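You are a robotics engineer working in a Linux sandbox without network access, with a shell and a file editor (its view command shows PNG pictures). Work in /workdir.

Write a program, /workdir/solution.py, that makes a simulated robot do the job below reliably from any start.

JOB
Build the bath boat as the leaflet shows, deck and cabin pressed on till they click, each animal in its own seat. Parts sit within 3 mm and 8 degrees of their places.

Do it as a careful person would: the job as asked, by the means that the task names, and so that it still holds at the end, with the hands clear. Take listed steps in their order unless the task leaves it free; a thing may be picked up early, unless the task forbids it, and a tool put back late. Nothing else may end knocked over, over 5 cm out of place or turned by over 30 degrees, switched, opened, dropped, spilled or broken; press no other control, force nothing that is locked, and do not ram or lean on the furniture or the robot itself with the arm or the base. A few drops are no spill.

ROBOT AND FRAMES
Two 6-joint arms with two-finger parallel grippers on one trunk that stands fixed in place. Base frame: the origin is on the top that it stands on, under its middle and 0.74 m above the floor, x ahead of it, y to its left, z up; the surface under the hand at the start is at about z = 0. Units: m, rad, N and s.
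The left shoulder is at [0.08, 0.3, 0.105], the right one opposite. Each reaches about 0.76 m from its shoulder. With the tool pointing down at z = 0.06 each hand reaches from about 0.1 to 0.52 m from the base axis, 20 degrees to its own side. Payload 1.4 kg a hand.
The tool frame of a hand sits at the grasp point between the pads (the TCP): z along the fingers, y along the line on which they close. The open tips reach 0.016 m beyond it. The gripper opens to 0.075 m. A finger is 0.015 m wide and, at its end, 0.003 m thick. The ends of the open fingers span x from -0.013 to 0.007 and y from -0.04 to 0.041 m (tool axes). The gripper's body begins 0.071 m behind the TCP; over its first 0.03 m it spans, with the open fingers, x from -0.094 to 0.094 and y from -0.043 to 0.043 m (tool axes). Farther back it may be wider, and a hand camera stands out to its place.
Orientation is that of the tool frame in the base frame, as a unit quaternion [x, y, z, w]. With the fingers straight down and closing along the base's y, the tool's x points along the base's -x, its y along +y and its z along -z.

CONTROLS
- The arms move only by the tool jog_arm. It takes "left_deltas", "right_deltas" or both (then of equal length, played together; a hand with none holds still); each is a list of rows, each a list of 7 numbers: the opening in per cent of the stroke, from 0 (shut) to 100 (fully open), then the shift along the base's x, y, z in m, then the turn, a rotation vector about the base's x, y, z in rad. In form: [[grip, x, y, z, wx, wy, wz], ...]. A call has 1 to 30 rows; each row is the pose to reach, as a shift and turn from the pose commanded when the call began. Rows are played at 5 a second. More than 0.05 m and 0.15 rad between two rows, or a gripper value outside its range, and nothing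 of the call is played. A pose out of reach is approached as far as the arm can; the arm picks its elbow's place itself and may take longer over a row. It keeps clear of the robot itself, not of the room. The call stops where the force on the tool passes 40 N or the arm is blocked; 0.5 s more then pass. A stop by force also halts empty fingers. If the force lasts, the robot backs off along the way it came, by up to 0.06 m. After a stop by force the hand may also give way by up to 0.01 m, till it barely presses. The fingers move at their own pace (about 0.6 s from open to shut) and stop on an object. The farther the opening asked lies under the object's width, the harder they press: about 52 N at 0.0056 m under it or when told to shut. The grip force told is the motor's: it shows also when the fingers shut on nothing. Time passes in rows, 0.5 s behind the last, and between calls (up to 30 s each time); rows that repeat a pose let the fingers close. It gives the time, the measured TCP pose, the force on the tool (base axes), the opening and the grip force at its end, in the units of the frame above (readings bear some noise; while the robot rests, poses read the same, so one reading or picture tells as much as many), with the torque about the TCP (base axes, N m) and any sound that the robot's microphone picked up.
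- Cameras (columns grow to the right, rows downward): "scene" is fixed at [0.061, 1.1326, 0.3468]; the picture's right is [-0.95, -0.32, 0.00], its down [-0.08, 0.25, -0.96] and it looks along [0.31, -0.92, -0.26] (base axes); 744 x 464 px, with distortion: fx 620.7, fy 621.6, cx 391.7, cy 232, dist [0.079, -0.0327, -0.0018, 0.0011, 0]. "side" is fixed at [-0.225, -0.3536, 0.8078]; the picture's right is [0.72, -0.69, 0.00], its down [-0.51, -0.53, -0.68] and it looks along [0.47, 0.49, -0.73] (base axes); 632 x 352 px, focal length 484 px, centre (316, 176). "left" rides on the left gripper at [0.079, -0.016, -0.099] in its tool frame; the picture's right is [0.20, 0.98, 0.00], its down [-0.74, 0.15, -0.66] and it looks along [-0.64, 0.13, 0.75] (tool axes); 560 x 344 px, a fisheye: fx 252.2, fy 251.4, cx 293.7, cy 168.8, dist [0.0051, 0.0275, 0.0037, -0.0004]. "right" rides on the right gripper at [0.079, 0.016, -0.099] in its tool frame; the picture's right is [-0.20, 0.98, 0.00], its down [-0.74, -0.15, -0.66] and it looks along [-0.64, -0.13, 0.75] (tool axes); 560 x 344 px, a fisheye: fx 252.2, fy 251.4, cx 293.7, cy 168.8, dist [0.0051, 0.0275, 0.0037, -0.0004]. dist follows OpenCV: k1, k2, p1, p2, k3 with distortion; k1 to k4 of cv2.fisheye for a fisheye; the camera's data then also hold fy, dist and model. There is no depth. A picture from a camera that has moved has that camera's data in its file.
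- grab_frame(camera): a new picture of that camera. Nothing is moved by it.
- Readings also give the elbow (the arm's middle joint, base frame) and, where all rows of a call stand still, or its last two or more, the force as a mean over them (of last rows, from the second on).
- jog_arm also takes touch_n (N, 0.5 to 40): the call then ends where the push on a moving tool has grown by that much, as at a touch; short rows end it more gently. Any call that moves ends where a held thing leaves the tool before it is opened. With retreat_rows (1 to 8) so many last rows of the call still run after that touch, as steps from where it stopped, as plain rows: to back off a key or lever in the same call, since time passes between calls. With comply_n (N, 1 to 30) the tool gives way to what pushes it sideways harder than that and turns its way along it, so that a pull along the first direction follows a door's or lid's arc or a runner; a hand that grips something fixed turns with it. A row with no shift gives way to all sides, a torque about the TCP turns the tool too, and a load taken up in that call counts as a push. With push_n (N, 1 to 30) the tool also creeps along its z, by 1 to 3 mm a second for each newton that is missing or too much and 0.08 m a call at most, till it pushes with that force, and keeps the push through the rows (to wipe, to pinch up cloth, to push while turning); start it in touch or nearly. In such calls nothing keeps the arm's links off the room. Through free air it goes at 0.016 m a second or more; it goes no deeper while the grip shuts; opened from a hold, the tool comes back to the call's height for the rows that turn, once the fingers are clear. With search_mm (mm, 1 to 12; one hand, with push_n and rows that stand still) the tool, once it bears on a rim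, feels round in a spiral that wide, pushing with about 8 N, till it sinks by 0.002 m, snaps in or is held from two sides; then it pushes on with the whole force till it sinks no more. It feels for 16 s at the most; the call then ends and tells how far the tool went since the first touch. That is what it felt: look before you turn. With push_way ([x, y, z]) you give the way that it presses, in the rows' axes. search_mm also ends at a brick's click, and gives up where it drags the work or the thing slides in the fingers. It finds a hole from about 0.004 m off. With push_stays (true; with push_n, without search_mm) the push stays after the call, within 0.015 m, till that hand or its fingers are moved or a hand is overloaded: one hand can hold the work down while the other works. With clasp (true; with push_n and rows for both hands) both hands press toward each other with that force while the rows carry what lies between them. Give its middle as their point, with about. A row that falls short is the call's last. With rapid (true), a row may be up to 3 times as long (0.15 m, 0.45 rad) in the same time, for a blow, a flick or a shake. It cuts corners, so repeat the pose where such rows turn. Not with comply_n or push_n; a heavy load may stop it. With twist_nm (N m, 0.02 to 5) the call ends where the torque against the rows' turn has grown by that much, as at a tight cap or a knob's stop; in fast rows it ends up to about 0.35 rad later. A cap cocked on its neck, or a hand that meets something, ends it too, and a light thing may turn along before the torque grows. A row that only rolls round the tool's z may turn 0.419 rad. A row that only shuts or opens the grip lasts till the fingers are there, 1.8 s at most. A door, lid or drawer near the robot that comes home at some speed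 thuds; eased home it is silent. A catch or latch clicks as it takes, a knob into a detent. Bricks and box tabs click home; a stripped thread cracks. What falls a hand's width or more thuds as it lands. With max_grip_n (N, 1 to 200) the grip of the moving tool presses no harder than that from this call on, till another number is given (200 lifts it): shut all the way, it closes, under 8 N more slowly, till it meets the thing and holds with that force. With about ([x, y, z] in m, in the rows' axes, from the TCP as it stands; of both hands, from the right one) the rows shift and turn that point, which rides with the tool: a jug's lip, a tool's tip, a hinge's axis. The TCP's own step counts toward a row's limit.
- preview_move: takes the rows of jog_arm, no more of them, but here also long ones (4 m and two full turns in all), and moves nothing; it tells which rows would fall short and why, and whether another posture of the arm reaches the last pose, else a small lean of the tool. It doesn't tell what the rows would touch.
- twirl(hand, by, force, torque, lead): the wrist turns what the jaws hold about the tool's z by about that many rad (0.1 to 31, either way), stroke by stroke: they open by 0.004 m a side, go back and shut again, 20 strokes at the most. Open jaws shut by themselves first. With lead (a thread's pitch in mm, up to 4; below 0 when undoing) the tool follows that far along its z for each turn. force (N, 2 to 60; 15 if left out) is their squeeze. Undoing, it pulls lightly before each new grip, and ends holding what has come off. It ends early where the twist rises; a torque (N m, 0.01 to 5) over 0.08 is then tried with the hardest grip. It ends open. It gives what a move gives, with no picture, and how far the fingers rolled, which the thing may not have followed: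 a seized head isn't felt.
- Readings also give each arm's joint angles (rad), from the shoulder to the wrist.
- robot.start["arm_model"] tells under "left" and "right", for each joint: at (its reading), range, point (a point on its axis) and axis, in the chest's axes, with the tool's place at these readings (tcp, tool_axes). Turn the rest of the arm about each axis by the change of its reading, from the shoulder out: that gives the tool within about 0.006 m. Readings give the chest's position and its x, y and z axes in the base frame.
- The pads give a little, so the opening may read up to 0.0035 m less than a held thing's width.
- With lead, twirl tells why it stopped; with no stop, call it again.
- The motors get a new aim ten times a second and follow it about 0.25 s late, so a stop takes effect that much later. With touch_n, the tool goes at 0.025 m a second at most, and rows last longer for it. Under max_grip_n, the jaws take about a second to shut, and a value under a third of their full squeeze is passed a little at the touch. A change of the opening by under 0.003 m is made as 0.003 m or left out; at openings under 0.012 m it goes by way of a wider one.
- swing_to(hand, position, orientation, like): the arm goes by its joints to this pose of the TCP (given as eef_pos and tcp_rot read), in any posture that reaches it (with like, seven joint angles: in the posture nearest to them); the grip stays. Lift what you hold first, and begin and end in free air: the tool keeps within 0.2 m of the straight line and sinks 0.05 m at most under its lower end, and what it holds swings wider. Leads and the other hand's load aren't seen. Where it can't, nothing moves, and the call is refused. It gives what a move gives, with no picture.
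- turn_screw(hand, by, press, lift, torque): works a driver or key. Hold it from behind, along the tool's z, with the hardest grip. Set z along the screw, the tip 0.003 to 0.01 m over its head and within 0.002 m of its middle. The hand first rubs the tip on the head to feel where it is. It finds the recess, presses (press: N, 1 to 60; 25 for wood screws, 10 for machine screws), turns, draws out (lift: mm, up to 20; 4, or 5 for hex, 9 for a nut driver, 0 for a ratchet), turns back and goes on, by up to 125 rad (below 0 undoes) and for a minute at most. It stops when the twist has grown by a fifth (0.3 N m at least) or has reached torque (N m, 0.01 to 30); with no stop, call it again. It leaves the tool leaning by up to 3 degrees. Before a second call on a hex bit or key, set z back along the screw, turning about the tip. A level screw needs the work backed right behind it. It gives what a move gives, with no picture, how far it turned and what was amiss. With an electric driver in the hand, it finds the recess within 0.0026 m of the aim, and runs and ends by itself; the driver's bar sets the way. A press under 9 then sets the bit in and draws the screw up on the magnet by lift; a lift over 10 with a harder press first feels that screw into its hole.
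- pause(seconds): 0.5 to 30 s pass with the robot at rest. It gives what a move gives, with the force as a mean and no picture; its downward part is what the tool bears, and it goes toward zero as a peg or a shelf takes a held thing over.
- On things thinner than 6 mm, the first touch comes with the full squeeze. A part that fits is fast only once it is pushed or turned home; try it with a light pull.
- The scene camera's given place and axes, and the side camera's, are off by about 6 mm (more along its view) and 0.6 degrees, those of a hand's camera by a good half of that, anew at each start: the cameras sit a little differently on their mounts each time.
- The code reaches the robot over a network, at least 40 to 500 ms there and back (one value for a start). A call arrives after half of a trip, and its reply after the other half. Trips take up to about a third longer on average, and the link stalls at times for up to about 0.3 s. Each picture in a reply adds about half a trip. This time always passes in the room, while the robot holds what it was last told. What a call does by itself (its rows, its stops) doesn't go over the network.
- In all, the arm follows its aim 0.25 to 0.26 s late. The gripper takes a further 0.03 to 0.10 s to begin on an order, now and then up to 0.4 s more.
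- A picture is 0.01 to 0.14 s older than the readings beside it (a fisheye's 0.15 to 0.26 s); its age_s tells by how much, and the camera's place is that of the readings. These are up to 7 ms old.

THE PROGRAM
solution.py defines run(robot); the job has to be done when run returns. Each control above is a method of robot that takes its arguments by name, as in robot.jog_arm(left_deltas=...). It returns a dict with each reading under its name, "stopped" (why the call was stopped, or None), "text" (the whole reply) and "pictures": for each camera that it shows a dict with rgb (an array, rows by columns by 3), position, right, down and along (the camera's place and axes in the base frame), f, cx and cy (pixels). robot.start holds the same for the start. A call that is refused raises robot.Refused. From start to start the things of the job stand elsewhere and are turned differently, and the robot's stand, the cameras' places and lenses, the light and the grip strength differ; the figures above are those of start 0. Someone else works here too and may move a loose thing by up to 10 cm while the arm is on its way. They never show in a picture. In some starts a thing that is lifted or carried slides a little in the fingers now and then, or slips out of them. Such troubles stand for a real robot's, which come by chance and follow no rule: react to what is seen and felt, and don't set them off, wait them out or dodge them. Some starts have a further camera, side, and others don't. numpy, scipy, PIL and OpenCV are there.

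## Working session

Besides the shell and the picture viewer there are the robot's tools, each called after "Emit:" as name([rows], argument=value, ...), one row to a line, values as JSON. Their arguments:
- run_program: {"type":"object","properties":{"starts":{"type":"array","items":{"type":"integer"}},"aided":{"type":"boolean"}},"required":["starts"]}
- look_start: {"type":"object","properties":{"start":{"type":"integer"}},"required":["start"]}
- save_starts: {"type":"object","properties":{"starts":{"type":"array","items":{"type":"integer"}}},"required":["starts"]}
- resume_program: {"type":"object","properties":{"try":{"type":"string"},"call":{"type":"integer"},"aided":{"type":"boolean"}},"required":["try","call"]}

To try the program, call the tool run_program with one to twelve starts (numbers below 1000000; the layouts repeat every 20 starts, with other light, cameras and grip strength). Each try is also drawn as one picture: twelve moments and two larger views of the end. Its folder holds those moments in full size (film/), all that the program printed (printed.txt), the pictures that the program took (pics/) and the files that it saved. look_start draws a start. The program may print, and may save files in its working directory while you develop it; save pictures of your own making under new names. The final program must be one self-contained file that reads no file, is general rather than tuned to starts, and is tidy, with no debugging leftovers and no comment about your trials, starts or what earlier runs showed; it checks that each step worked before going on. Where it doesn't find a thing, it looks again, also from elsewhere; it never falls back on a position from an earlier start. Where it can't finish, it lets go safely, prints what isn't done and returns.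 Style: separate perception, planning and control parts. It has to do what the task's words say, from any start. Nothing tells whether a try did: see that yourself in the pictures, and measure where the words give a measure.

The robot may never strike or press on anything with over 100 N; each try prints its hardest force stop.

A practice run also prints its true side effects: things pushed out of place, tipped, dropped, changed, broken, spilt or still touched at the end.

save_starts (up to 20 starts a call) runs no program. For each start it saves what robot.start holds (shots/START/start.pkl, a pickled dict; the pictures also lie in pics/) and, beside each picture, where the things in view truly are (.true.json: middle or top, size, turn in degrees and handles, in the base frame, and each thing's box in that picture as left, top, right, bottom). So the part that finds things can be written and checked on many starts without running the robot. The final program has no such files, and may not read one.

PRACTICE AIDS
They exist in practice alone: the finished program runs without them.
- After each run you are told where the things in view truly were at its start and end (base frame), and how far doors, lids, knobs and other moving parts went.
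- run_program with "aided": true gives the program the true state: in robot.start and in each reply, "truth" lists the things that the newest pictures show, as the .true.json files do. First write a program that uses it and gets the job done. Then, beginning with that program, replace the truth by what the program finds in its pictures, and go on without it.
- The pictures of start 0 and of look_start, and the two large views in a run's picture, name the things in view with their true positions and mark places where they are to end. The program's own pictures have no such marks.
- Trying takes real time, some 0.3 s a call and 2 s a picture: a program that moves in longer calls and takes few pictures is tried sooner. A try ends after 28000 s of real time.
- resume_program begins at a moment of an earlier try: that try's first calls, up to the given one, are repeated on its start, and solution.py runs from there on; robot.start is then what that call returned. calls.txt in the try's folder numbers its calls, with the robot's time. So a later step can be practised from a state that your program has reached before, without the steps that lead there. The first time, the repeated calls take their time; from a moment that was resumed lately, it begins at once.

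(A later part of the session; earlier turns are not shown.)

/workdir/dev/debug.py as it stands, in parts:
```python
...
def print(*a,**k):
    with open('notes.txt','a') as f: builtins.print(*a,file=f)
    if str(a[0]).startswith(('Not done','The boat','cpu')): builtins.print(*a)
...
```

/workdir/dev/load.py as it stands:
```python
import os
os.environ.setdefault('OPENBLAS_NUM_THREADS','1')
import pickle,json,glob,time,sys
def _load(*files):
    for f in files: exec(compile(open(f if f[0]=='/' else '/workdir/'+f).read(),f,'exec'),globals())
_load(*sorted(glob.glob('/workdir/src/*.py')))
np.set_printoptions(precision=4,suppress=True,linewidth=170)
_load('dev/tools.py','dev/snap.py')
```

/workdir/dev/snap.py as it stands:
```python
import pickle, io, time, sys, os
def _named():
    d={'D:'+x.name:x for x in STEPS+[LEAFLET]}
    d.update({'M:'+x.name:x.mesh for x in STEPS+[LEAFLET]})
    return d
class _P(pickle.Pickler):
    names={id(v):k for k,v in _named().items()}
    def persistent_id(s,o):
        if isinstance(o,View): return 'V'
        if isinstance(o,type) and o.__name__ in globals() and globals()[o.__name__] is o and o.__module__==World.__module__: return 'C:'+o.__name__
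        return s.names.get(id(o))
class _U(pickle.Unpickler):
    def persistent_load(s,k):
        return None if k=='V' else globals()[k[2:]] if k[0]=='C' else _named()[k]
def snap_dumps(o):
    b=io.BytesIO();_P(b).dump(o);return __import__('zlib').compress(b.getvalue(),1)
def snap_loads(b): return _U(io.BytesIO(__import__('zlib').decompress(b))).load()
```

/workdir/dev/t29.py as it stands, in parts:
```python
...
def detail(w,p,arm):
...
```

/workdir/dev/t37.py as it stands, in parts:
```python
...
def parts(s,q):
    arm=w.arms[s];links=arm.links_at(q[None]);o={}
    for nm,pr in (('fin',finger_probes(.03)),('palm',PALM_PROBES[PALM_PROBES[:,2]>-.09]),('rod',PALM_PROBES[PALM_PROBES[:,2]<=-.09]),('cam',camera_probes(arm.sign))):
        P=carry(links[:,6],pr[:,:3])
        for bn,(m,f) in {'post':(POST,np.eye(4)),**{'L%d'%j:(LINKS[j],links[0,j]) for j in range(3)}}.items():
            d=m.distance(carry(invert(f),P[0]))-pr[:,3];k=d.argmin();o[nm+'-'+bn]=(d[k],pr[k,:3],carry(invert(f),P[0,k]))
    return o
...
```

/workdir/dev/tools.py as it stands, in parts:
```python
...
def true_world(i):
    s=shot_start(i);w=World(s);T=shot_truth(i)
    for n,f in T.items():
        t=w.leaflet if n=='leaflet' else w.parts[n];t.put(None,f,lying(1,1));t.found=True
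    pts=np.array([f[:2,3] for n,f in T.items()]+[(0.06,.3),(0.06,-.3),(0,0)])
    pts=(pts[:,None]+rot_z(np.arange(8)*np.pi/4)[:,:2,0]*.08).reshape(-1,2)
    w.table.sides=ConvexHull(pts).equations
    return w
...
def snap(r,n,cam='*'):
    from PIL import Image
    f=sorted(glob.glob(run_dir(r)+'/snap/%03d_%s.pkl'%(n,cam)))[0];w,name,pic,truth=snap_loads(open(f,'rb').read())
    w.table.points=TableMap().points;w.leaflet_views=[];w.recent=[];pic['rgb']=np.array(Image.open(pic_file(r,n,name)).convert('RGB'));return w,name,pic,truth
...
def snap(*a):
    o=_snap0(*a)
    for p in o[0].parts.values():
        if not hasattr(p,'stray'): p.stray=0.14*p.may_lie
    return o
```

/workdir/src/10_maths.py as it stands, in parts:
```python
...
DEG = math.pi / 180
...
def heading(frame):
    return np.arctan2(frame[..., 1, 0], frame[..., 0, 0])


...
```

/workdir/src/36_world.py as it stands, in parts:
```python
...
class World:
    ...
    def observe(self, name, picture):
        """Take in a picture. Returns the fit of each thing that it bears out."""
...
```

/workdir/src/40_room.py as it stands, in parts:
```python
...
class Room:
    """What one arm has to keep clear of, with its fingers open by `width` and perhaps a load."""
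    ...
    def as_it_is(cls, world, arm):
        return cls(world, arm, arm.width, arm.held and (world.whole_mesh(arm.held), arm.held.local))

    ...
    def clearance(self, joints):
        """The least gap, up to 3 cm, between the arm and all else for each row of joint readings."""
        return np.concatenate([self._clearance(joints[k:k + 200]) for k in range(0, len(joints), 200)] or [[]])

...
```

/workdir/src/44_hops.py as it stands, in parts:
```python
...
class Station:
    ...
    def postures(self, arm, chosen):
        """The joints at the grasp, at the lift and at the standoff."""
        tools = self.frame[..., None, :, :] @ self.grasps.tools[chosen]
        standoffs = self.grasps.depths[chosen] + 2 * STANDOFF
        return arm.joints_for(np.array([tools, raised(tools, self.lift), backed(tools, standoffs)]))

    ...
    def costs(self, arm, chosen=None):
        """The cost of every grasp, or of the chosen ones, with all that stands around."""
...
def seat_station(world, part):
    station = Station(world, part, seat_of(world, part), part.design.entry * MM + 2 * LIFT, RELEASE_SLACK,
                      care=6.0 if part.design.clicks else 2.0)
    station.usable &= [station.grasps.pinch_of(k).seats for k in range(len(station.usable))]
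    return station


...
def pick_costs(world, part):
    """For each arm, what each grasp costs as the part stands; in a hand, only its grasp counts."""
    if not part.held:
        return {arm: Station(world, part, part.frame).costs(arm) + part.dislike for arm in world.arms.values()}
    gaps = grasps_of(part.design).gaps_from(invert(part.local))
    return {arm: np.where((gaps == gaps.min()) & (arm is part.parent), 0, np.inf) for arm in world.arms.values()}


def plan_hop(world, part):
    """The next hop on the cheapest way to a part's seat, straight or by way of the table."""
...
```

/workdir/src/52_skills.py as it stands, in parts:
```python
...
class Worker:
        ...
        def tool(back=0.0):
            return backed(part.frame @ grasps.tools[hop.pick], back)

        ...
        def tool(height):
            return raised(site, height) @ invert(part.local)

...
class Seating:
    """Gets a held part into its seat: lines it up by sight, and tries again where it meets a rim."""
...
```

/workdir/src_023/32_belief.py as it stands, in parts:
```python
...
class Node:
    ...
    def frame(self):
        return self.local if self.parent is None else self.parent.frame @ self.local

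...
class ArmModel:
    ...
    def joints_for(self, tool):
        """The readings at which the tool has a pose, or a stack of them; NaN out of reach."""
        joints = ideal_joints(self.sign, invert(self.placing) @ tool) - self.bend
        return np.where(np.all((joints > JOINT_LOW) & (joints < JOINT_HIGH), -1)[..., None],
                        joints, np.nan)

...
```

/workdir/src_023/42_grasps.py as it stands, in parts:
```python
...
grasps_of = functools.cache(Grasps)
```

```bash
cd /workdir/dev; cat ../src/40_room.py ../src/42_grasps.py; cat t29.py
```

```text
# ======================================================================================
# Planning: clearance and paths
# ======================================================================================


def probes_on(mesh, spacing, margin, chosen=lambda points: slice(None)):
    """Small balls (x, y, z, radius) that cover a mesh. Spacing and margin are in mm."""
    points = mesh.skin(spacing * MM / 2)
    points = thinned(points[chosen(points)], spacing * MM)
    return np.c_[points, np.full(len(points), margin * MM)]


def beads(start, end, radius):
    count = int(norm(np.subtract(end, start)) / radius) + 2
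    return np.c_[np.linspace(start, end, count), np.full(count, radius)] * MM


LINK_PROBES = {2: beads((0, 0, 60), (0, 0, 264), 58),
               3: np.r_[beads((0, 0, 10), (20, 0, 50), 62), beads((70, 0, 60), (245, 0, 60), 52)],
               4: np.r_[beads((0, 0, 0), (0, 0, -70), 54), beads((40, 0, -74), (85, 0, -74), 50)]}
FINGER_PROBES = [np.r_[probes_on(mesh, 3, 0, lambda points: points[:, 2] > 0),
                       probes_on(mesh, 6, 1, lambda points: np.abs(points[:, 2] + 0.013) < 0.013),
                       probes_on(mesh, 11, 3, lambda points: points[:, 2] < -0.026)] for mesh in FINGERS]
PALM_PROBES = probes_on(PALM, 22, 7)
TALLEST_PART = 0.075
TIGHT, AMPLE = 1 * MM, 4 * MM  # the least gap that a hand may leave, and one that is enough
JOINT_PACE = np.array([0.4, 0.4, 0.3, 0.2, 0.17, 0.08])  # about how far (m) each joint moves the hand


def finger_probes(width):
    return np.concatenate([probes + [0, sign * width / 2, 0, 0] for probes, sign in zip(FINGER_PROBES, BOTH)])


def camera_probes(sign):
    return beads((-10, -16 * sign, -112), (87, -16 * sign, -108), 19)


@functools.lru_cache(32)
def load_probes(mesh):
    return probes_on(mesh, 3 + mesh.radius / MM / 15, 1)


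def gaps_to(mesh, frame, points, radii, within=0.03):
    """For each set of balls, the least gap to a body, which may have a frame for each set."""
    centre = carry(frame, mesh.middle[None])
    near = norm(points - centre) < mesh.radius + radii + within
    gaps = np.full(near.shape, within)
    if near.any():
        back = invert(frame)
        local = carry(back, points[near]) if frame.ndim == 2 else carry(back, points)[near]
        gaps[near] = mesh.distance(local) - np.broadcast_to(radii, near.shape)[near]
    return np.minimum(gaps.min(-1), within)


def guarded(gaps, margin, least=None):
    """Gaps less a margin, into which they may reach down to `least`: within it they count for little."""
    least = margin / 5 if least is None else least
    return np.maximum(gaps - margin, np.minimum((gaps - least) / ((margin - least) / AMPLE + 1), AMPLE))


class Room:
    """What one arm has to keep clear of, with its fingers open by `width` and perhaps a load."""

    def __init__(self, world, arm, width, load=None, without=()):
        self.arm, self.world = arm, world
        self.hand = np.r_[finger_probes(width), PALM_PROBES, camera_probes(arm.sign)]
        if load is not None:
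            mesh, in_tool = load
            self.hand = np.r_[self.hand, np.c_[carry(in_tool, load_probes(mesh)[:, :3]), load_probes(mesh)[:, 3]]]
        self.bodies = [(thing.mesh, thing.frame, 0.025 * (thing is world.leaflet))
                       for thing in world.things if thing not in without and thing.root.parent is not arm]
        self.bodies += [(guess.mesh, guess.frame, 0.005) for guess in world.guesses if guess.evidence > 0.8
                        and all(norm(guess.frame[:2, 3] - thing.frame[:2, 3]) > 0.03 for thing in world.things)]
        self.bodies += [(POST, np.eye(4), 0.02)]
        for other in world.arms.values():
            if other in without:
                self.bodies += [(SHOULDER_SPACE, other.links[0], 0.015)] * (other is not arm)
            elif other is not arm:
                self.avoid(other.links)

    @classmethod
    def as_it_is(cls, world, arm):
        return cls(world, arm, arm.width, arm.held and (world.whole_mesh(arm.held), arm.held.local))

    def avoid(self, links):
        """Keep clear of the other arm with its links at these frames."""
        self.bodies += [(mesh, frame, 0.025) for mesh, frame in zip(LINKS, links)] + [(HAND_SPACE, links[6], 0.015)]

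    def clearance(self, joints):
        """The least gap, up to 3 cm, between the arm and all else for each row of joint readings."""
        return np.concatenate([self._clearance(joints[k:k + 200]) for k in range(0, len(joints), 200)] or [[]])

    def _clearance(self, joints):
        links = self.arm.links_at(joints)
        hand = carry(links[:, 6], self.hand[:, :3])
        points = np.concatenate([hand] + [carry(links[:, k], probes[:, :3])
                                          for k, probes in LINK_PROBES.items()], 1)
        radii = np.concatenate([self.hand, *LINK_PROBES.values()])[:, 3]
        gaps = [np.min(points[..., 2] - radii, 1), guarded(np.min(self.world.before_wall(points) - radii, 1), 0.02)]
        low, high = points.min((0, 1)) - 0.12, points.max((0, 1)) + 0.12
        for mesh, frame, margin in self.bodies:
            middle = carry(frame, mesh.middle)
            if norm(middle - np.clip(middle, low, high)) < mesh.radius:
                gaps.append(guarded(gaps_to(mesh, frame, points, radii, 0.03 + margin), margin))
        return np.min(gaps + self._own_gaps(joints), 0)

    def _own_gaps(self, joints):
        """The gaps that the robot itself insists on. It goes by its readings."""
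        links, probes = link_frames(self.arm.sign, joints), self.hand[self.hand[:, 2] > -0.13]
        hand = carry(links[:, 6], probes[:, :3])

        def gaps(mesh, frame):
            return gaps_to(mesh, frame, hand, probes[:, 3], 0.05)

        return [*(guarded(gaps(FOOT_SPACE, foot_of(sign)), 0.022, -0.006) for sign in BOTH),
                *(guarded(gaps(LINKS[k], links[:, k]), 0.015, -0.008) for k in (1, 2)),
                gaps(LINKS[3], links[:, 3])]

    def heights(self, joints):
        tools = self.arm.links_at(joints)[:, 6]
        return np.min(tools[:, 2, :3] @ self.hand[:, :3].T, 1) + tools[:, 2, 3]

    def way_out(self, tool, way, gap):
        """How far the tool has to go one way from a pose to have that much room, or the most."""
        distances = np.arange(0, 0.09, 0.003)
        joints = self.arm.joints_for(pose(tool[:3, :3], tool[:3, 3] + np.outer(distances, way)))
        gaps = self.clearance(joints[np.logical_and.accumulate(np.isfinite(joints[:, 0]))])
        return distances[np.argmax(np.minimum(gaps, gap))] if len(gaps) else 0.0

    def route(self, start, goal, floor, margin):
        """Waypoints of a short path that keeps away from things and soon gets above `floor`, or None."""
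        ends = np.array([start, goal])
        gaps, heights = np.minimum(self.clearance(ends), margin), self.heights(ends) - 0.01
        if gaps[1] < -1 * MM:
            return None
        gaps -= np.clip(0.4 * np.abs(gaps), 0.6 * MM, 3 * MM)

        def passable(joints):
            away = norm((joints[:, None] - ends) * JOINT_PACE)
            return ((self.heights(joints) > np.minimum(floor, np.min(heights + 0.4 * away, 1)))
                    & (self.clearance(joints) > np.minimum(margin, np.min(gaps + 7.5 * margin * away, 1))))

        nodes = np.r_[ends, detours(start, goal)]
        nodes = nodes[passable(nodes)]
        lengths = norm((nodes[:, None] - nodes) * JOINT_PACE) + 0.01
        checked = np.zeros(lengths.shape, bool)
        for _ in range(400):
            before = dijkstra(lengths, indices=1, return_predecessors=True)[1]
            if before[0] < 0:
                return None
            path = [0]
            while path[-1] != 1:
                path.append(before[path[-1]])
            leg = next((leg for leg in zip(path, path[1:]) if not checked[leg]), None)
            if leg is None:
                return nodes[path]
            checked[leg] = checked[leg[::-1]] = True
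            if not passable(np.linspace(*nodes[list(leg)], int(lengths[leg] / 0.01) + 2)).all():
                lengths[leg] = lengths[leg[::-1]] = 0
        return None


def detours(start, goal, count=70):
    """Postures to go by: along the straight way, but raised, drawn in or turned."""
    share = np.clip(RANDOM.uniform(-0.5, 1.5, (count, 1)), 0, 1)
    size = np.linspace(0.1, 1, count)[:, None]
    raised = RANDOM.random((count, 1)) * [0, -0.5, -0.5, 0.7, 0, 0]
    drawn_in = RANDOM.random((count, 1)) ** 2 * [0, -1, 1, 0, 0, 0]
    turned = RANDOM.standard_normal((count, 6)) * [0.15, 0, 0, 0.25, 0.2, 0.5] * size
    return np.clip(start + share * (goal - start) + size * (raised + drawn_in + turned), SAFE_LOW, SAFE_HIGH)
# ======================================================================================
# Planning: grasps
# ======================================================================================


@dataclasses.dataclass
class Pinch:
    """Two opposite faces of a part that the pads can hold. Lengths are in mm."""

    at: tuple  # the point between the pads
    width: float
    ways: tuple  # the headings (degrees) of the line along which the fingers may close
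    depths: tuple  # how far the fingertips may go past that point, the best first
    cost: float = 0.0
    seats: bool = True  # whether it is fit to put the part into its seat


ACROSS, ALONG, ANY_WAY = (90, 270), (0, 180), tuple(range(0, 360, 15))
ANIMAL_PINCHES = [Pinch((0, 0, 15), 23.6, ANY_WAY, (5, 2)), Pinch((0, 0, 35.7), 24.1, ANY_WAY, (7, 3), 1.5)]
FUNNEL_PINCHES = [Pinch((0, 0, 29), 18.5, ANY_WAY, (10, 5)), Pinch((0, 0, 16), 17.5, ANY_WAY, (5,), 0.3)]
PINCHES = {
    "hull": [Pinch((9.1, 0, 8), 24.5, ACROSS, (2.5,)), Pinch((9.1, 0, 8), 50, ALONG, (2.5,), 0.3)],
    "ballast": [Pinch((0, 0, 11), 17, ACROSS, (3, 1), 0.1), Pinch((0, 0, 11), 43.2, ALONG, (3, 1), 0.4)]
    + [Pinch((s * 16, 0, 11), 17, ACROSS, (3, 1), 1.5, False) for s in BOTH],
    "wheel": [Pinch((0, 0, 38.5), 42, ACROSS, (5, 3))]
    + [Pinch((0, s * 31, 22.5), 11.8, ALONG, (6,), 1.0) for s in BOTH],
    "deck": [Pinch((-22, 0, 15), 39.4, (90,), (4, 3)), Pinch((-22, 0, 15), 39.4, (270,), (4, 3), 1.5),
             Pinch((-38.2, 0, 15), 51.6, ALONG, (4, 3), 0.4)]
    + [Pinch((x, y, 13), 30.6, ANY_WAY, (2.5,), 1.2 + x / 50, False) for x, y in SEATS.values()],
    "hood": [Pinch((0, y, 9), 51.8, ALONG, (6, 3), abs(y) / 30) for y in (0, -20, 20, -35, 35)],
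    "cabin": [Pinch((0, 0, 24), 47.8, ACROSS, (8, 3)), Pinch((0, 0, 24), 59.8, ALONG, (8, 3), 0.2)],
    "roof": [Pinch((x, 0, 8.7), 53.6, ACROSS, (5,), abs(x) / 20) for x in (0, -20, 20)]
    + [Pinch((0, y, 8.7), 67.8, ALONG, (5,), 0.6 + abs(y) / 20) for y in (0, -15, 15)]
    + [Pinch((s * 22.1, 0, 18), 9.6, ANY_WAY, (5, 2), 1.5) for s in BOTH],
    "aft funnel": FUNNEL_PINCHES,
    "fore funnel": FUNNEL_PINCHES,
    "mast": [Pinch((0, 0, 8), 17.6, ANY_WAY, (4,)), Pinch((0, 0, 43), 6.8, ANY_WAY, (6,), 0.2),
             Pinch((0, 0, 28), 6.8, ANY_WAY, (6,), 0.2)],
    "lifebuoy": [Pinch((0, 0, 5), 31.6, ANY_WAY, (3, 1.5, 0))],
    "lion": ANIMAL_PINCHES + [Pinch((-2, 0, 35.7), 35, ACROSS, (6, 3), 2.0, False)],
    "giraffe": ANIMAL_PINCHES[:1] + [Pinch((0, 0, 57.6), 24.1, ANY_WAY, (7, 3), 1.5),
                                     Pinch((0, 0, 38), 13, ANY_WAY, (5,), 2.0, False)],
    "fox": ANIMAL_PINCHES,
}
SLEWS = {"mast": (-14, 0, 14)}  # a flag needs room on both sides: a touch would turn its mast
LEANS = [*range(-180, 180, 10), -65, -55, -45, 45, 55]  # degrees about the line of closing
PICK_SLACK, RELEASE_SLACK = 0.011, 0.005  # how much wider than a part the fingers open


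def in_fingers_way(points, width):
    """Which points, in the tool's frame, the fingers would sweep over as they close to `width`."""
    x, y, z = np.moveaxis(points / MM, -1, 0)
    levels, *columns = np.transpose(FINGER_SECTIONS)
    front, back, inner, outer, _ = (np.interp(z, levels, column) for column in columns)
    aside, margin = np.abs(y) - width / MM / 2, np.clip(0.2 * (levels[-1] - z) - 1, 0, 4)
    return ((z < levels[-1]) & (x > back - margin) & (x < front + margin)
            & (aside > inner + 2) & (aside < outer + PICK_SLACK / MM / 2 + margin))


class Grasps:
    """All the ways to hold a part: tool poses in its frame, with their widths and costs.

    Grasps that the part's symmetry makes alike share a family. A grasp's depth is how far the
    fingers reach past the part's near end.
    """

    def __init__(self, design):
        self.pinches = PINCHES[design.name]
        tools, widths, costs, kinds = [], [], [], []
        for number, pinch in enumerate(self.pinches):
            period = 360 if any(pinch.at[:2]) else 360 // (design.turns or 360)
            for way, lean, depth in itertools.product(pinch.ways, LEANS, pinch.depths):
                turn = rot_z((way - 90) * DEG) @ rot_y(lean * DEG) @ DOWN
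                lowest = min(turn[2, 2] * depth - 6 * abs(turn[2, 0]), -depth)
                at = (pinch.at - UP * (lowest + depth)) * MM
                tools.append(pose(turn, at) @ shift(z=depth * MM - FINGER_TIP))
                widths.append(pinch.width * MM)
                costs.append(pinch.cost + 0.06 * (pinch.depths[0] - depth))
                kinds.append((number, lean, depth, way % period))
        tools, widths = np.array(tools), np.array(widths)
        slews = np.array(SLEWS.get(design.name, [0])) * DEG
        skin = carry(pose(rot_z(slews)), probes_on(design.mesh, 2.5, 0)[:, :3]).reshape(-1, 3)
        fitting = design.mesh.distance(carry(tools, PALM_PROBES[:, :3])).min(1) > 0
        for k in np.flatnonzero(fitting):
            fitting[k] = not in_fingers_way(carry(invert(tools[k]), skin), widths[k]).any()
        self.tools, self.widths, self.costs = tools[fitting], widths[fitting], np.array(costs)[fitting]
        self.kinds = np.array(kinds)[fitting]
        self.families = np.unique(self.kinds, axis=0, return_inverse=True)[1].ravel()
        points = carry(invert(self.tools), load_probes(design.mesh)[:, :3])
        ahead = (np.abs(points[..., 0] + 0.005) < 0.03) & (np.abs(points[..., 1]) < self.widths[:, None] / 2 + 0.02)
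        self.depths = FINGER_TIP - np.where(ahead, points[..., 2], 0.01).min(1)

    def clear_table(self, frame):
        """Which grasps keep the hand above the table while the part has this pose."""
        tools, probes = frame @ self.tools, np.r_[finger_probes(self.widths.min()), PALM_PROBES, camera_probes(0)]
        return np.min(tools[:, 2, :3] @ probes[:, :3].T - probes[:, 3], 1) + tools[:, 2, 3] > TIGHT

    def shared(self, costs):
        """For each grasp, the least cost in its family."""
        least = np.full(self.families.max() + 1, np.inf)
        np.minimum.at(least, self.families, costs)
        return least[self.families]

    def pinch_of(self, index):
        return self.pinches[int(self.kinds[index, 0])]

    def gaps_from(self, tool):
        """How unlike a tool pose each grasp is; a centimetre counts as much as 0.2 rad."""
        return norm(difference(self.tools, tool) * [20, 20, 20, 1, 1, 1])


grasps_of = functools.cache(Grasps)
from load import *
import load;load.note=lambda *a:0
def detail(w,p,arm):
    st=Station(w,p,p.frame);g=st.grasps;al=np.arange(len(g.tools));rc=st.reach_costs(arm,al)
    ok=np.flatnonzero(np.isfinite(rc));rows=[]
    names={id(t.mesh):t.name for t in w.things}
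    for k in ok:
        po=st.postures(arm,np.array([k]))[:,0]
        room=st._room(arm,min(g.widths[k]+PICK_SLACK,STROKE))
        out=[]
        for q,nm in zip(po,'gls'):
            links=arm.links_at(q[None]);hand=carry(links[:,6],room.hand[:,:3])
            sets={'hand':(hand,room.hand[:,3])}
            for j,pr in LINK_PROBES.items(): sets['L%d'%j]=(carry(links[:,j],pr[:,:3]),pr[:,3])
            for sn,(pts,rad) in sets.items():
                for mesh,frame,margin in room.bodies:
                    out.append((gaps_to(mesh,frame,pts,rad,0.06)[0],nm,sn,names.get(id(mesh),'robot'),margin))
                out.append((np.min(w.before_wall(pts)-rad),nm,sn,'wall',0.02))
            front=room.hand[:,2]>-0.13
            for j in range(4): out.append((gaps_to(LINKS[j],links[:,j],hand[:,front],room.hand[front,3])[0],nm,'hand','self%d'%j,0))
        out.sort(key=lambda o:guarded(o[0],o[4]))
        rows.append((guarded(out[0][0],out[0][4]),g.kinds[k],round(rc[k],1),po[0].round(2),['%.0f %s %s %s'%(o[0]*1000,*o[1:4]) for o in out[:3]]))
    for r in sorted(rows,key=lambda r:-r[0])[:8]: print(*r[1:])
if __name__=='__main__':
    w=true_world(1);detail(w,w.parts['fore funnel'],w.arms['right'])
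    w=true_world(11);print(w.table.wall);detail(w,w.parts['hood'],w.arms['right']);print();detail(w,w.parts['hood'],w.arms['left'])
```

```bash
cd /workdir/dev; cat > t70.py <<'EOF'
from load import *
import load;load.note=lambda *a:0
w,cam,pic,truth=snap('024_start100',359);w.observe(cam,pic);p=w.parts['lifebuoy'];arm=p.parent
print(w.parts['hull'].frame[:3,3],heading(w.parts['hull'].frame)/DEG,arm.side)
h=plan_hop(w,p);g=grasps_of(p.design);print(g.kinds[h.pick],g.kinds[h.place],h.cost,h.site)
st=seat_station(w,p);print(st.postures(arm,np.array([h.place]))[:,0]);print(st.lift)
class W: pass
k=W();k.world=w;k.driver=None
s=Seating(k,h);print(s.clear,s.entry)
for z in np.arange(0,0.11,0.01): 
    q=arm.joints_for(s.tool(z));print(round(z,3),q, Room.as_it_is(w,arm).clearance(q[None]) if np.isfinite(q).all() else '')
EOF
python3 t70.py
```

```text
[0.2281 0.0001 0.    ] -90.38949117798899 left
[  0. -10.   0.   0.] [  0. -10.   0.   0.] 0.2561001151629578 None
[[ 1.2017  0.6515  1.1498  1.1113  1.5489 -0.1263]
 [ 1.1998  0.6692  0.9613  1.2823  1.5486 -0.1281]
 [ 1.1995  0.6335  1.0631  1.2161  1.5486 -0.1285]]
0.04
0.085 0.016
0.0 [ 1.2064  0.6383  1.1722  1.0966  1.558  -0.1366] [-0.0011]
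0.01 [ 1.2061  0.6388  1.1318  1.1366  1.558  -0.1369] [-0.0013]
0.02 [ 1.2058  0.6414  1.0879  1.1779  1.5579 -0.1372] [-0.0016]
0.03 [ 1.2054  0.6462  1.0402  1.2208  1.5578 -0.1376] [-0.0018]
0.04 [ 1.2051  0.6536  0.9879  1.2657  1.5578 -0.1379] [-0.0016]
0.05 [ 1.2048  0.6641  0.9301  1.313   1.5577 -0.1382] [-0.0008]
0.06 [ 1.2044  0.6784  0.8653  1.3634  1.5577 -0.1385] [0.0002]
0.07 [ 1.2041  0.6977  0.7912  1.4183  1.5576 -0.1389] [0.0014]
0.08 [ 1.2038  0.7241  0.7033  1.4798  1.5576 -0.1392] [0.0029]
0.09 [nan nan nan nan nan nan] 
0.1 [nan nan nan nan nan nan] 
```

```bash
cd /workdir/dev; grep -v rivals ../runs/024_start109/notes.txt | head -60 | cut -c1-150 | grep -v overrun; cat > t71.py <<'EOF'
from t29 import *
w,cam,pic,truth=snap('024_start109',161);w.observe(cam,pic);p=w.parts['wheel'];print(p.frame[:3,3],heading(p.frame)/DEG,p.frame[2,2],w.leaflet.frame[:3,3],heading(w.leaflet.frame)/DEG)
for a in w.arms.values(): print(a.side,a.errors[:6]);detail(w,p,a)
w=true_world(9);p=w.parts['wheel'];print(p.frame[:3,3],heading(p.frame)/DEG)
for a in w.arms.values(): print(a.side);detail(w,p,a)
EOF
python3 t71.py | cut -c1-200
```

```text
    #0 s t0 6.5s fits:lea3
    #0 s t0 3.0s fits:
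    mount 0.18 0.39 [6.3 1.5 -7.2 | -1.1 -0.0 -0.7]
    #0 r t0 2.3s fits:lea8,fun5,fun4,roo4,mas6 NEW fore funnel,aft funnel,roof,mast
    #0 l t0 2.3s fits:mas7,lio5,whe5 NEW wheel,lion
    #3 r t24 3.0s fits:lio6,mas6,hoo5,gir4,fox5 NEW giraffe,hood,fox
    #6 r t36 3.1s fits:hoo5,fox5,lio5,fun5,cab4,bal6 NEW cabin,ballast
    #8 r t43 3.4s fits:whe5,lio5,mas6,roo4,dec5,lif2 NEW deck,lifebuoy
    #10 r t51 3.5s fits:gir4,fox5
    #12 r t60 2.8s fits:gir4,hoo5,bal5,cab6,fox7,fun6,lea4
    #15 l t69 0.7s fits:
    #17 l t73 0.7s fits:
    #19 r t78 1.4s fits:dec4,hoo6,whe5,fun6,fun6,roo4,lif4 DENIED leaflet
    #21 r t83 1.2s fits:dec4,fun6,whe5,lio6,mas6,hul3 NEW hull
    berth 89.8 130 [39.7 41.4 42.4]
    == hull hull r w24 tilt20 r0.49 c0.4 via(0.45,-0.05)
    #24 r t98 0.5s fits:hul3,dec4,fun6,mas7,lif5,roo3,whe4,lea4
    #26 r t101 0.3s fits:hul3,dec4,fun6,lif5,mas6,roo3,whe4,lea5
    pick error [0.2 3.7 24.3 | 0.3 0.1 0.1]
    #28 r t105 0.3s fits:hul3,fun6,dec4,lif5,roo3,lea5
    pick error [0.5 0.6 0.6 | 0.0 0.2 0.2]
    width 0.024 0.0245
    #31 r t108 0.3s fits:hul3,fun6,dec4,lif5,roo3,mas5,lea5
    in hand [-0.3 -0.0 0.9 | -0.1 0.4 0.4]
At the hull: the hull has slipped out.
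    mishap 
    #37 r t118 4.0s fits:dec5,lio6,fun6,mas6,roo4,lif3
    #39 r t126 1.7s fits:hoo5,whe5,roo5,dec3,cab4,lif5,fun6,fun6,mas5,lea6
    #41 r t131 2.6s fits:hoo6,cab3,lio5,fox4,mas6,fun6,bal4
    #43 r t138 3.3s fits:cab3,fox5,mas6,roo4,lif2
    #45 l t144 0.4s fits:
    #48 r t152 2.4s fits:hoo5,dec5,whe5,bal6,gir6,fun5,roo4,fun5,lif3
    #50 l t157 0.5s fits:roo4
    #52 r t160 2.1s fits:hoo6,dec4,whe5,bal4,fun6,fun6,lea7,hul3 NEW hull
    berth 74.0 137 [40.2 41.4 42.7]
    == hull hull r w50 tilt10 r0.48 c0.4 via(0.45,-0.05)
    #56 r t173 0.5s fits:hul3,dec4,cab5,whe5,fox5,lif5
    #58 r t176 0.4s fits:hul3,dec4,cab5,whe5,fox5
    pick error [0.0 2.4 17.7 | 0.0 0.3 0.6]
    #60 r t180 0.2s fits:hul3,dec5,whe5,cab5,fox6
    pick error [0.0 2.9 0.8 | 0.1 0.0 0.3]
    #62 r t184 0.2s fits:hul3,dec5,cab5,whe5,fox6
    pick error [0.4 0.9 0.7 | 0.1 0.1 0.6]
    width 0.0502 0.05
    #65 r t188 0.3s fits:hul3,dec5,cab5,whe5,fox6
    in hand [0.1 1.1 0.9 | 0.2 -0.4 0.8]
    #67 r t190 0.4s fits:hul3,dec4,cab4,whe5,lio5
    put [-0.4 -0.2 0.0 | -0.2 -0.1 0.0] 2.46
    #74 r t201 0.7s fits:hul3,dec4,cab4,whe5,lio5,lif4
    == ballast ballast r w17 tilt30 r0.12 c4.4 via(0.12,-0.12)
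    #77 r t210 0.3s fits:bal7,gir5,fox8,lea4
    #79 r t214 0.2s fits:bal7,gir5,lea3
    pick error [2.4 0.3 25.6 | 0.4 0.1 0.7]
[ 0.7038 -0.0154  0.0277] 106.5754165792797 -0.2591860525975645 [ 0.4657 -0.3666 -0.    ] -88.30087635125433
left [ 0.0172  0.0028  0.0006  0.0056 -0.0105  0.0018]
right [ 0.003  -0.003   0.0014 -0.0044 -0.014  -0.0029]
[ 0.695 -0.039  0.   ] 100.0
left
right
[  1 -45   6   0] 1.4 [0.44 1.1  0.67 0.56 1.75 0.2 ] ['10 g hand hull', '14 s hand hull', '17 l hand hull']
[  1 -50   6   0] 0.9 [0.45 0.98 0.95 0.32 1.78 0.18] ['6 g hand hull', '11 s hand hull', '12 l hand hull']
[  1 -55   6   0] 1.1 [0.46 0.91 1.14 0.11 1.8  0.17] ['-3 g hand hull', '7 l hand hull', '10 s hand hull']
```

```bash
cd /workdir/dev; cat > t71.py <<'EOF'
from t29 import *
w,cam,pic,truth=snap('024_start109',141);w.observe(cam,pic);p=w.parts['wheel'];print(p.frame[:3,3],heading(p.frame)/DEG,p.frame[2,2],w.parts['hull'].frame[:3,3],heading(w.parts['hull'].frame)/DEG)
for a in w.arms.values(): print(a.side,a.errors[:12]);detail(w,p,a)
print({a.side:c.min() for a,c in pick_costs(w,p).items()},{a.side:seat_station(w,p).costs(a).min() for a in w.arms.values()})
print(plan_hop(w,p))
EOF
python3 t71.py | cut -c1-200; grep -n "wheel" -A12 ../src/22_shapes.py | head -40; cat ../src/26_job.py; grep -n "== wheel" ../runs/0*_start{9,29,49}/notes.txt
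```

```text
[ 0.7063 -0.036  -0.0004] 100.3606503324543 0.9999847495380387 [ 0.4504 -0.0515  0.0001] 149.9721381291313
left [ 0.0163  0.0043 -0.0004 -0.0002 -0.0136  0.0006 -0.0006  0.007  -0.0055  0.0398 -0.0038 -0.0267]
right [ 0.0032 -0.0044  0.0007 -0.0034 -0.0132 -0.0014 -0.0016  0.0029 -0.0043 -0.0399 -0.0351 -0.0245]
[  1 -50   6   0] 1.4 [0.44 1.12 0.7  0.52 1.8  0.2 ] ['-17 g hand hull', '-12 l hand hull', '11 s hand hull']
[  1 -55   6   0] 1.1 [0.45 1.02 0.95 0.28 1.82 0.19] ['-19 g hand hull', '-16 l hand hull', '6 s hand hull']
{'left': np.float64(inf), 'right': np.float64(inf)} {'left': np.float64(1.5435236819033589), 'right': np.float64(1.1009686451386314)}
None
39:def wheel_mesh():
40-    half = [(2.9, 44.6), (2.9, 36.8), (5.9, 36.8), (5.9, 21), (22.8, 21), (22.8, 18)]
41-    ends = [lathe([(r, s * y) for r, y in half], YELLOW, sides=28) for s in BOTH]
42-    paddles = lathe([(20, -18), (20, 18)], YELLOW)
43-    return Mesh([upended(end, (0, 0, 22.5)) for end in ends], [upended(paddles, (0, 0, 22.5))])
44-
45-
46-def hood_mesh():
47-    return Mesh([prism(centred(51.8, 91.9), 0, 15.6, GREEN)])
48-
49-
50-def cabin_mesh():
51-    holes = [((x, s * 23, 19.6), (x, s * 24.2, 19.6)) for x in (-17, 0, 17) for s in BOTH]
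# ======================================================================================
# Models: the job
# ======================================================================================

ROUND = 0


@dataclasses.dataclass(eq=False)
class Design:
    """A part as the leaflet shows it. Lengths are in mm."""

    name: str
    mesh: Mesh
    base: str = None  # the part that takes it
    seat: tuple = (0, 0, 0)  # where it sits on that part
    entry: float = 0  # how far over its seat it meets that part, if it is out of line
    turns: int = 1  # in how many ways it can be turned in its seat
    clicks: bool = False

    @property
    def figure(self):
        """Whether it has to face one way in a round seat that doesn't guide it."""
        return self.turns == 1 and self.base is not None and not self.clicks


FUNNEL = funnel_mesh()
STEPS = [
    Design("hull", hull_mesh()),
    Design("ballast", ballast_mesh(), "hull", (9.1, 0, 4.1), 6, 2),
    Design("wheel", wheel_mesh(), "hull", (-107.6, 0, 7.1), 13, 2),
    Design("deck", deck_mesh(), "hull", (0, 0, 35), 5, clicks=True),
    Design("hood", hood_mesh(), "deck", (-107.1, 0, 9.3), 14, 2),
    Design("cabin", cabin_mesh(), "deck", (-38.2, 0, 9.3), 10, 2, clicks=True),
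    Design("roof", roof_mesh(), "cabin", (0, 0, 26.8), 6.6, 2),
    Design("aft funnel", FUNNEL, "roof", (-22.1, 0, 10.8), 12.4, ROUND),
    Design("fore funnel", FUNNEL, "roof", (22.1, 0, 10.8), 12.4, ROUND),
    Design("mast", mast_mesh(), "roof", (0, 0, 10.8), 12.4),
    Design("lifebuoy", lifebuoy_mesh(), "deck", (107, 0, 9.3), 16, ROUND),
    Design("lion", lion_mesh(), "deck", (*SEATS["lion"], 9.3), 6.7),
    Design("giraffe", giraffe_mesh(), "deck", (*SEATS["giraffe"], 9.3), 6.7),
    Design("fox", fox_mesh(), "deck", (*SEATS["fox"], 9.3), 6.7),
]
LEAFLET = Design("leaflet", leaflet_mesh())

../runs/018_start29/notes.txt:76:    == wheel deck r w31 tilt40 r0.62 c6.0 via(0.15,0.00)
../runs/018_start29/notes.txt:89:    == wheel None None
../runs/018_start29/notes.txt:93:    == wheel None None
../runs/018_start29/notes.txt:97:    == wheel None None
../runs/018_start29/notes.txt:101:    == wheel None None
../runs/020_start49/notes.txt:76:    == wheel wheel r w12 tilt50 r0.66 c5.8 via(0.50,0.13)
../runs/020_start49/notes.txt:91:    == wheel wheel l w42 tilt10 r0.46 c0.2grep: ../runs/0*_start9/notes.txt: No such file or directory
```

```bash
cd /workdir/dev; grep -n "mirrors" -B1 -A8 ../src/20_mesh.py | head -40; grep -n "def rests" -A22 ../src/20_mesh.py; grep -v "overrun\|rivals" ../runs/024_start108/notes.txt | grep -n -A75 "== lion" | head -120 | cut -c1-150
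```

```text
131-        self.paints = np.concatenate(paints)
132:        self.mirrors = MIRROR in self.paints  # then whichever face is up counts as its top
133-        a, b, c = self.corners[self.faces].transpose(1, 0, 2)
134-        across = np.cross(b - a, c - a)
135-        self.normals, self.areas = unit(across), norm(across) / 2
136-        self.levels = np.sum(self.normals * a, 1)
137-        self.low, self.high = self.corners.min(0), self.corners.max(0)
138-        self.middle = (self.low + self.high) / 2
139-        self.radius = norm(self.corners - self.middle).max()
140-        self._sample_edges(spacing * MM, np.array(definite))
--
227-        rests = [np.eye(4)]
228:        for k in [] if self.mirrors else np.argsort(heights):
229-            tipping = np.max((self.corners - self.centre) @ unit(downs[k] + 0.1 * VIEWPOINTS).T, 0)
230-            steady = heights[k] < min(lowest[k], tipping.min()) + 0.3 * MM
231-            if steady and downs[k, 2] < 0.7 and all(rest[2, :3] @ downs[k] > -0.87 for rest in rests):
232-                rests.append(pose(turn_onto(downs[k], -UP), UP * (heights[k] + downs[k] @ self.centre)))
233-        return np.array(rests)
234-
235-    def skin(self, spacing):
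236-        """Points that cover the whole surface, no farther apart than `spacing`."""
222:    def rests(self):
223-        """Poses in which the mesh can stand upright (the first) or lie on its side on level ground."""
224-        planes = ConvexHull(self.corners - self.centre).equations
225-        downs, heights = planes[:, :3], -planes[:, 3]
226-        lowest = np.where(downs @ downs.T > 0.95, heights, np.inf).min(1)
227-        rests = [np.eye(4)]
228-        for k in [] if self.mirrors else np.argsort(heights):
229-            tipping = np.max((self.corners - self.centre) @ unit(downs[k] + 0.1 * VIEWPOINTS).T, 0)
230-            steady = heights[k] < min(lowest[k], tipping.min()) + 0.3 * MM
231-            if steady and downs[k, 2] < 0.7 and all(rest[2, :3] @ downs[k] > -0.87 for rest in rests):
232-                rests.append(pose(turn_onto(downs[k], -UP), UP * (heights[k] + downs[k] @ self.centre)))
233-        return np.array(rests)
234-
235-    def skin(self, spacing):
236-        """Points that cover the whole surface, no farther apart than `spacing`."""
237-        points = [self.corners]
238-        for a, b, c in self.corners[self.faces]:
239-            u = np.linspace(0, 1, int(max(norm(b - a), norm(c - a)) / spacing) + 2)[:, None, None]
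240-            v = np.linspace(0, 1, int(norm(c - b) / spacing) + 2)[:, None]
241-            points.append((a + u * (b - a + v * (c - b))).reshape(-1, 3))
242-        return np.concatenate(points)
243-
244-    @functools.lru_cache(64)
291:    == lion lion r w24 tilt10 r0.22 c2.5 via(0.25,-0.10)
292-    #371 r t779 1.4s fits:lio6,gir7,fun6
293-    #373 r t784 0.6s fits:lio6,gir7,roo5,fun7
294-    pick error [2.2 1.5 54.7 | 0.3 0.4 0.3]
295-At the lion: the right arm fell short.
296-    mishap 
297:    == lion lion l w24 tilt20 r0.38 c3.4 via(0.20,0.38)
298-At the lion: the left arm finds no way.
299-    mishap 
300:    == lion lion l w24 tilt10 r0.38 c3.6 via(0.20,0.38)
301-    #386 l t820 0.1s fits:lio6,gir7
302-    #388 l t823 0.1s fits:lio6,gir7
303-    pick error [2.6 1.0 55.3 | 0.2 0.2 0.3]
304-    #390 l t827 0.4s fits:lio6
305-    pick error [1.3 0.3 0.2 | 0.0 0.2 0.2]
306-    width 0.0223 0.023600000000000003
307-    #393 l t832 0.2s fits:lio6,gir7
308-    in hand [-0.3 -1.4 -0.4 | -0.0 0.2 0.2]
309-    #396 l t840 0.1s fits:lio5
310-    put [0.0 0.3 1.3 | 0.0 -0.1 0.1] 8.37
311-    #403 l t852 0.1s fits:lio6
312:    == lion lion l w24 tilt10 r0.15 c0.2
313-    #407 l t863 0.2s fits:lio6,hul7,dec5,lif5
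314-    #409 l t866 0.4s fits:lio6,hul7
315-    pick error [0.4 2.1 54.3 | 0.4 0.2 0.0]
316-    #411 l t871 0.5s fits:lio6,gir5
317-    pick error [0.4 0.3 0.4 | 0.1 0.2 0.1]
318-    width 0.0224 0.023600000000000003
319-    #414 l t874 0.1s fits:lio6,gir5
320-    in hand [0.1 -0.1 -0.8 | -0.7 -0.3 0.2]
321-    #416 l t880 0.4s fits:dec4,cab7,roo5,hoo5,fun6,lif6,fun6,mas7,lio6
322-    #418 l t883 0.4s fits:dec4,cab7,roo6,lif6,hoo5,fun6,fun6,mas6,lio6
323-    #420 l t887 0.3s fits:dec4,cab7,roo5,lif6,hoo5,fun7,fun6,mas6,lio6
324-    hover [-0.7 0.4 3.1 | -0.1 -0.2 0.2] [0.2 0.2 0.2 | 0.3 0.4 0.5]
325-    #423 l t892 0.4s fits:dec4,cab7,roo6,lif5,hoo5,fun7,fun6,mas5,lio6
326-    enter [-0.1 -0.4 -5.4 | 0.1 0.2 -0.1] 1.8
327-    home [-0.5 0.3 0.8 | 0.2 0.3 -0.1] 4.53 
328-    #428 l t899 0.6s fits:dec4,lio6,cab6,roo5,hoo5,fun6,lif6,mas7,fun6,lea7
329-    seated True [-0.4 0.7 1.5 | 1.0 0.2 0.4]
330-    #431 l t903 0.4s fits:dec5,lio5,cab6,roo5,lif6,hoo6,fun6,mas6,fun5,lea7
331-    seated True [-0.6 0.5 1.2 | 0.1 0.9 0.3]
332-    == giraffe giraffe l w24 tilt10 r0.27 c0.4
333-    #434 l t908 0.6s fits:dec4,hul4,cab5,lio5,gir5,fox5,lea4
334-    #436 l t911 0.3s fits:dec4,hul4,lio4,cab6,gir5,fox5
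335-    pick error [1.3 2.6 74.6 | 0.6 0.1 0.2]
336-    #438 l t916 0.9s fits:gir4,fox5,lea3
337-    pick error [0.7 0.0 0.7 | 0.2 0.0 0.3]
338-    width 0.0224 0.023600000000000003
339-    #441 l t920 0.2s fits:gir3,fox5,lea3
340-    in hand [0.7 0.5 -1.0 | -0.0 0.3 -0.6]
341-    #444 l t928 1.3s fits:dec4,roo4,mas6,fun5,fun5,lio6,hoo8,lif5,gir4,fox6,lea4
342-    #446 l t932 0.5s fits:dec4,roo4,mas6,fun4,fun5,lio6,hoo8,lif5,gir4,fox6,lea3
343-    #448 l t936 0.5s fits:dec4,roo4,mas6,fun4,fun5,lio6,hoo8,cab5,lif5,gir4,fox6,lea4
344-    hover [-1.2 -0.6 3.0 | -0.1 0.1 0.1] [0.2 0.2 0.2 | 0.4 0.3 0.8]
345-    #450 l t940 0.4s fits:dec5,mas7,roo4,fun4,fun5,lio6,hoo8,lif5,gir4,fox6,lea4
346-    hover [-1.7 0.2 4.0 | -0.0 0.1 -0.2] [0.2 0.2 0.2 | 0.3 0.3 0.7]
347-    #452 l t944 0.4s fits:dec4,mas6,roo4,fun4,fun5,lio6,hoo8,cab5,lif5,gir4,fox6,lea3
348-    hover [-0.3 -0.5 3.3 | -0.1 -0.0 0.1] [0.2 0.2 0.2 | 0.3 0.3 0.7]
349-    #455 l t950 0.5s fits:dec5,roo4,mas6,fun4,fun5,lio6,cab5,hoo8,lif6,gir4,fox6
350-    enter [-0.7 0.2 -5.1 | 0.1 -0.1 0.2] 1.41
351-    home [-0.6 0.4 0.8 | 0.1 -0.1 0.2] 4.57 
352-    #460 l t957 0.6s fits:dec5,roo3,mas6,gir5,fun4,hoo7,fun4,lio6,lif5,fox6,lea5
353-    seated True [-0.7 0.2 0.1 | -0.6 0.2 1.0]
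354-    #463 l t963 0.4s fits:dec4,hul4,hoo5,roo5,cab6,gir4,lio6,fun6,mas6,fun7,lif5,lea3
355-    seated True [-0.9 0.2 0.4 | -1.1 0.0 2.0]
356-    == fox fox l w24 tilt0 r0.34 c2.0
357-    #467 l t972 0.1s fits:fox5
358-    #469 l t975 0.1s fits:fox5
359-    pick error [0.3 1.2 38.8 | 0.4 0.1 0.0]
360-    #471 l t979 0.1s fits:fox5
361-    pick error [0.5 0.4 0.9 | 0.2 0.0 0.2]
362-    width 0.0216 0.024100000000000003
363-    #474 l t982 0.1s fits:fox5
364-    in hand [-0.6 -0.0 0.9 | -0.9 0.0 -0.7]
365-    #476 l t986 0.5s fits:dec5,roo3,mas6,gir4,fun4,fun4,cab3,lio5,lif5,fox4,lea7
366-    #478 l t990 0.5s fits:dec5,roo3,mas6,fun4,fun4,gir4,cab3,lio5,lif3,fox4,lea6
367-    #480 l t994 0.5s fits:roo3,dec5,mas6,fun4,fun5,gir4,cab4,lio5,lif5,fox4,lea6
368-    hover [-0.7 0.4 2.8 | 0.1 -0.0 -0.0] [0.2 0.2 0.3 | 0.3 0.3 0.7]
369-    #483 l t999 0.5s fits:roo3,dec6,mas6,fun4,fun5,gir5,lio5,cab4,lif5,fox4,lea5
370-    enter [-0.5 0.3 -5.3 | -0.1 0.1 0.2] 3.29
371-    home [-1.1 1.0 0.5 | -0.0 0.2 -0.3] 7.47 
372-    #488 l t1006 0.6s fits:dec5,roo3,mas6,fun4,gir4,fox4,lio5,fun4,lif3,lea8
373-    seated True [-1.1 0.3 1.3 | -0.5 0.7 0.2]
374-    #491 l t1010 0.4s fits:dec5,hoo4,roo4,gir4,lio5,fun3,mas5,fox4,fun3,lif6,lea5
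375-    seated True [-1.3 -0.7 1.5 | -1.7 0.6 3.8]
376-    #493 l t1014 0.5s fits:dec5,hoo6,hul4,roo5,cab7,fox4,mas7,lio6,gir4,fun6,fun6,lif5
377-    #495 l t1018 0.5s fits:dec5,hul6,hoo5,cab6,roo5,lio6,gir4,fox4,mas7,fun6,fun6,lif5,lea6
378-    #497 l t1022 0.4s fits:hoo7,dec5,hul4,cab6,roo4,mas7,fox4,gir4,lio5,fun6,fun6,lea4
379-    inspect hood 0 [0.3 -0.5 0.2 | -0.3 -0.0 0.2]
380-    inspect roof 0 [-0.1 0.2 0.7 | -0.9 0.1 0.5]
381-    inspect aft funnel 0 [-0.1 0.6 1.6 | 1.3 -0.1 0.0]
382-    inspect fore funnel 0 [-0.3 0.3 1.6 | 1.4 0.0 -0.0]
383-    inspect mast 0 [-0.3 -0.1 1.5 | 1.1 -0.0 -6.1]
384-The mast has left its seat.
385-    inspect lifebuoy 0 [-0.4 -0.2 0.7 | 0.6 -0.7 0.0]
386-    inspect lion 0 [-0.4 1.1 0.5 | -0.4 -0.1 -0.0]
387-    inspect giraffe 0 [-0.9 -0.0 0.5 | -1.3 0.1 -0.7]
```

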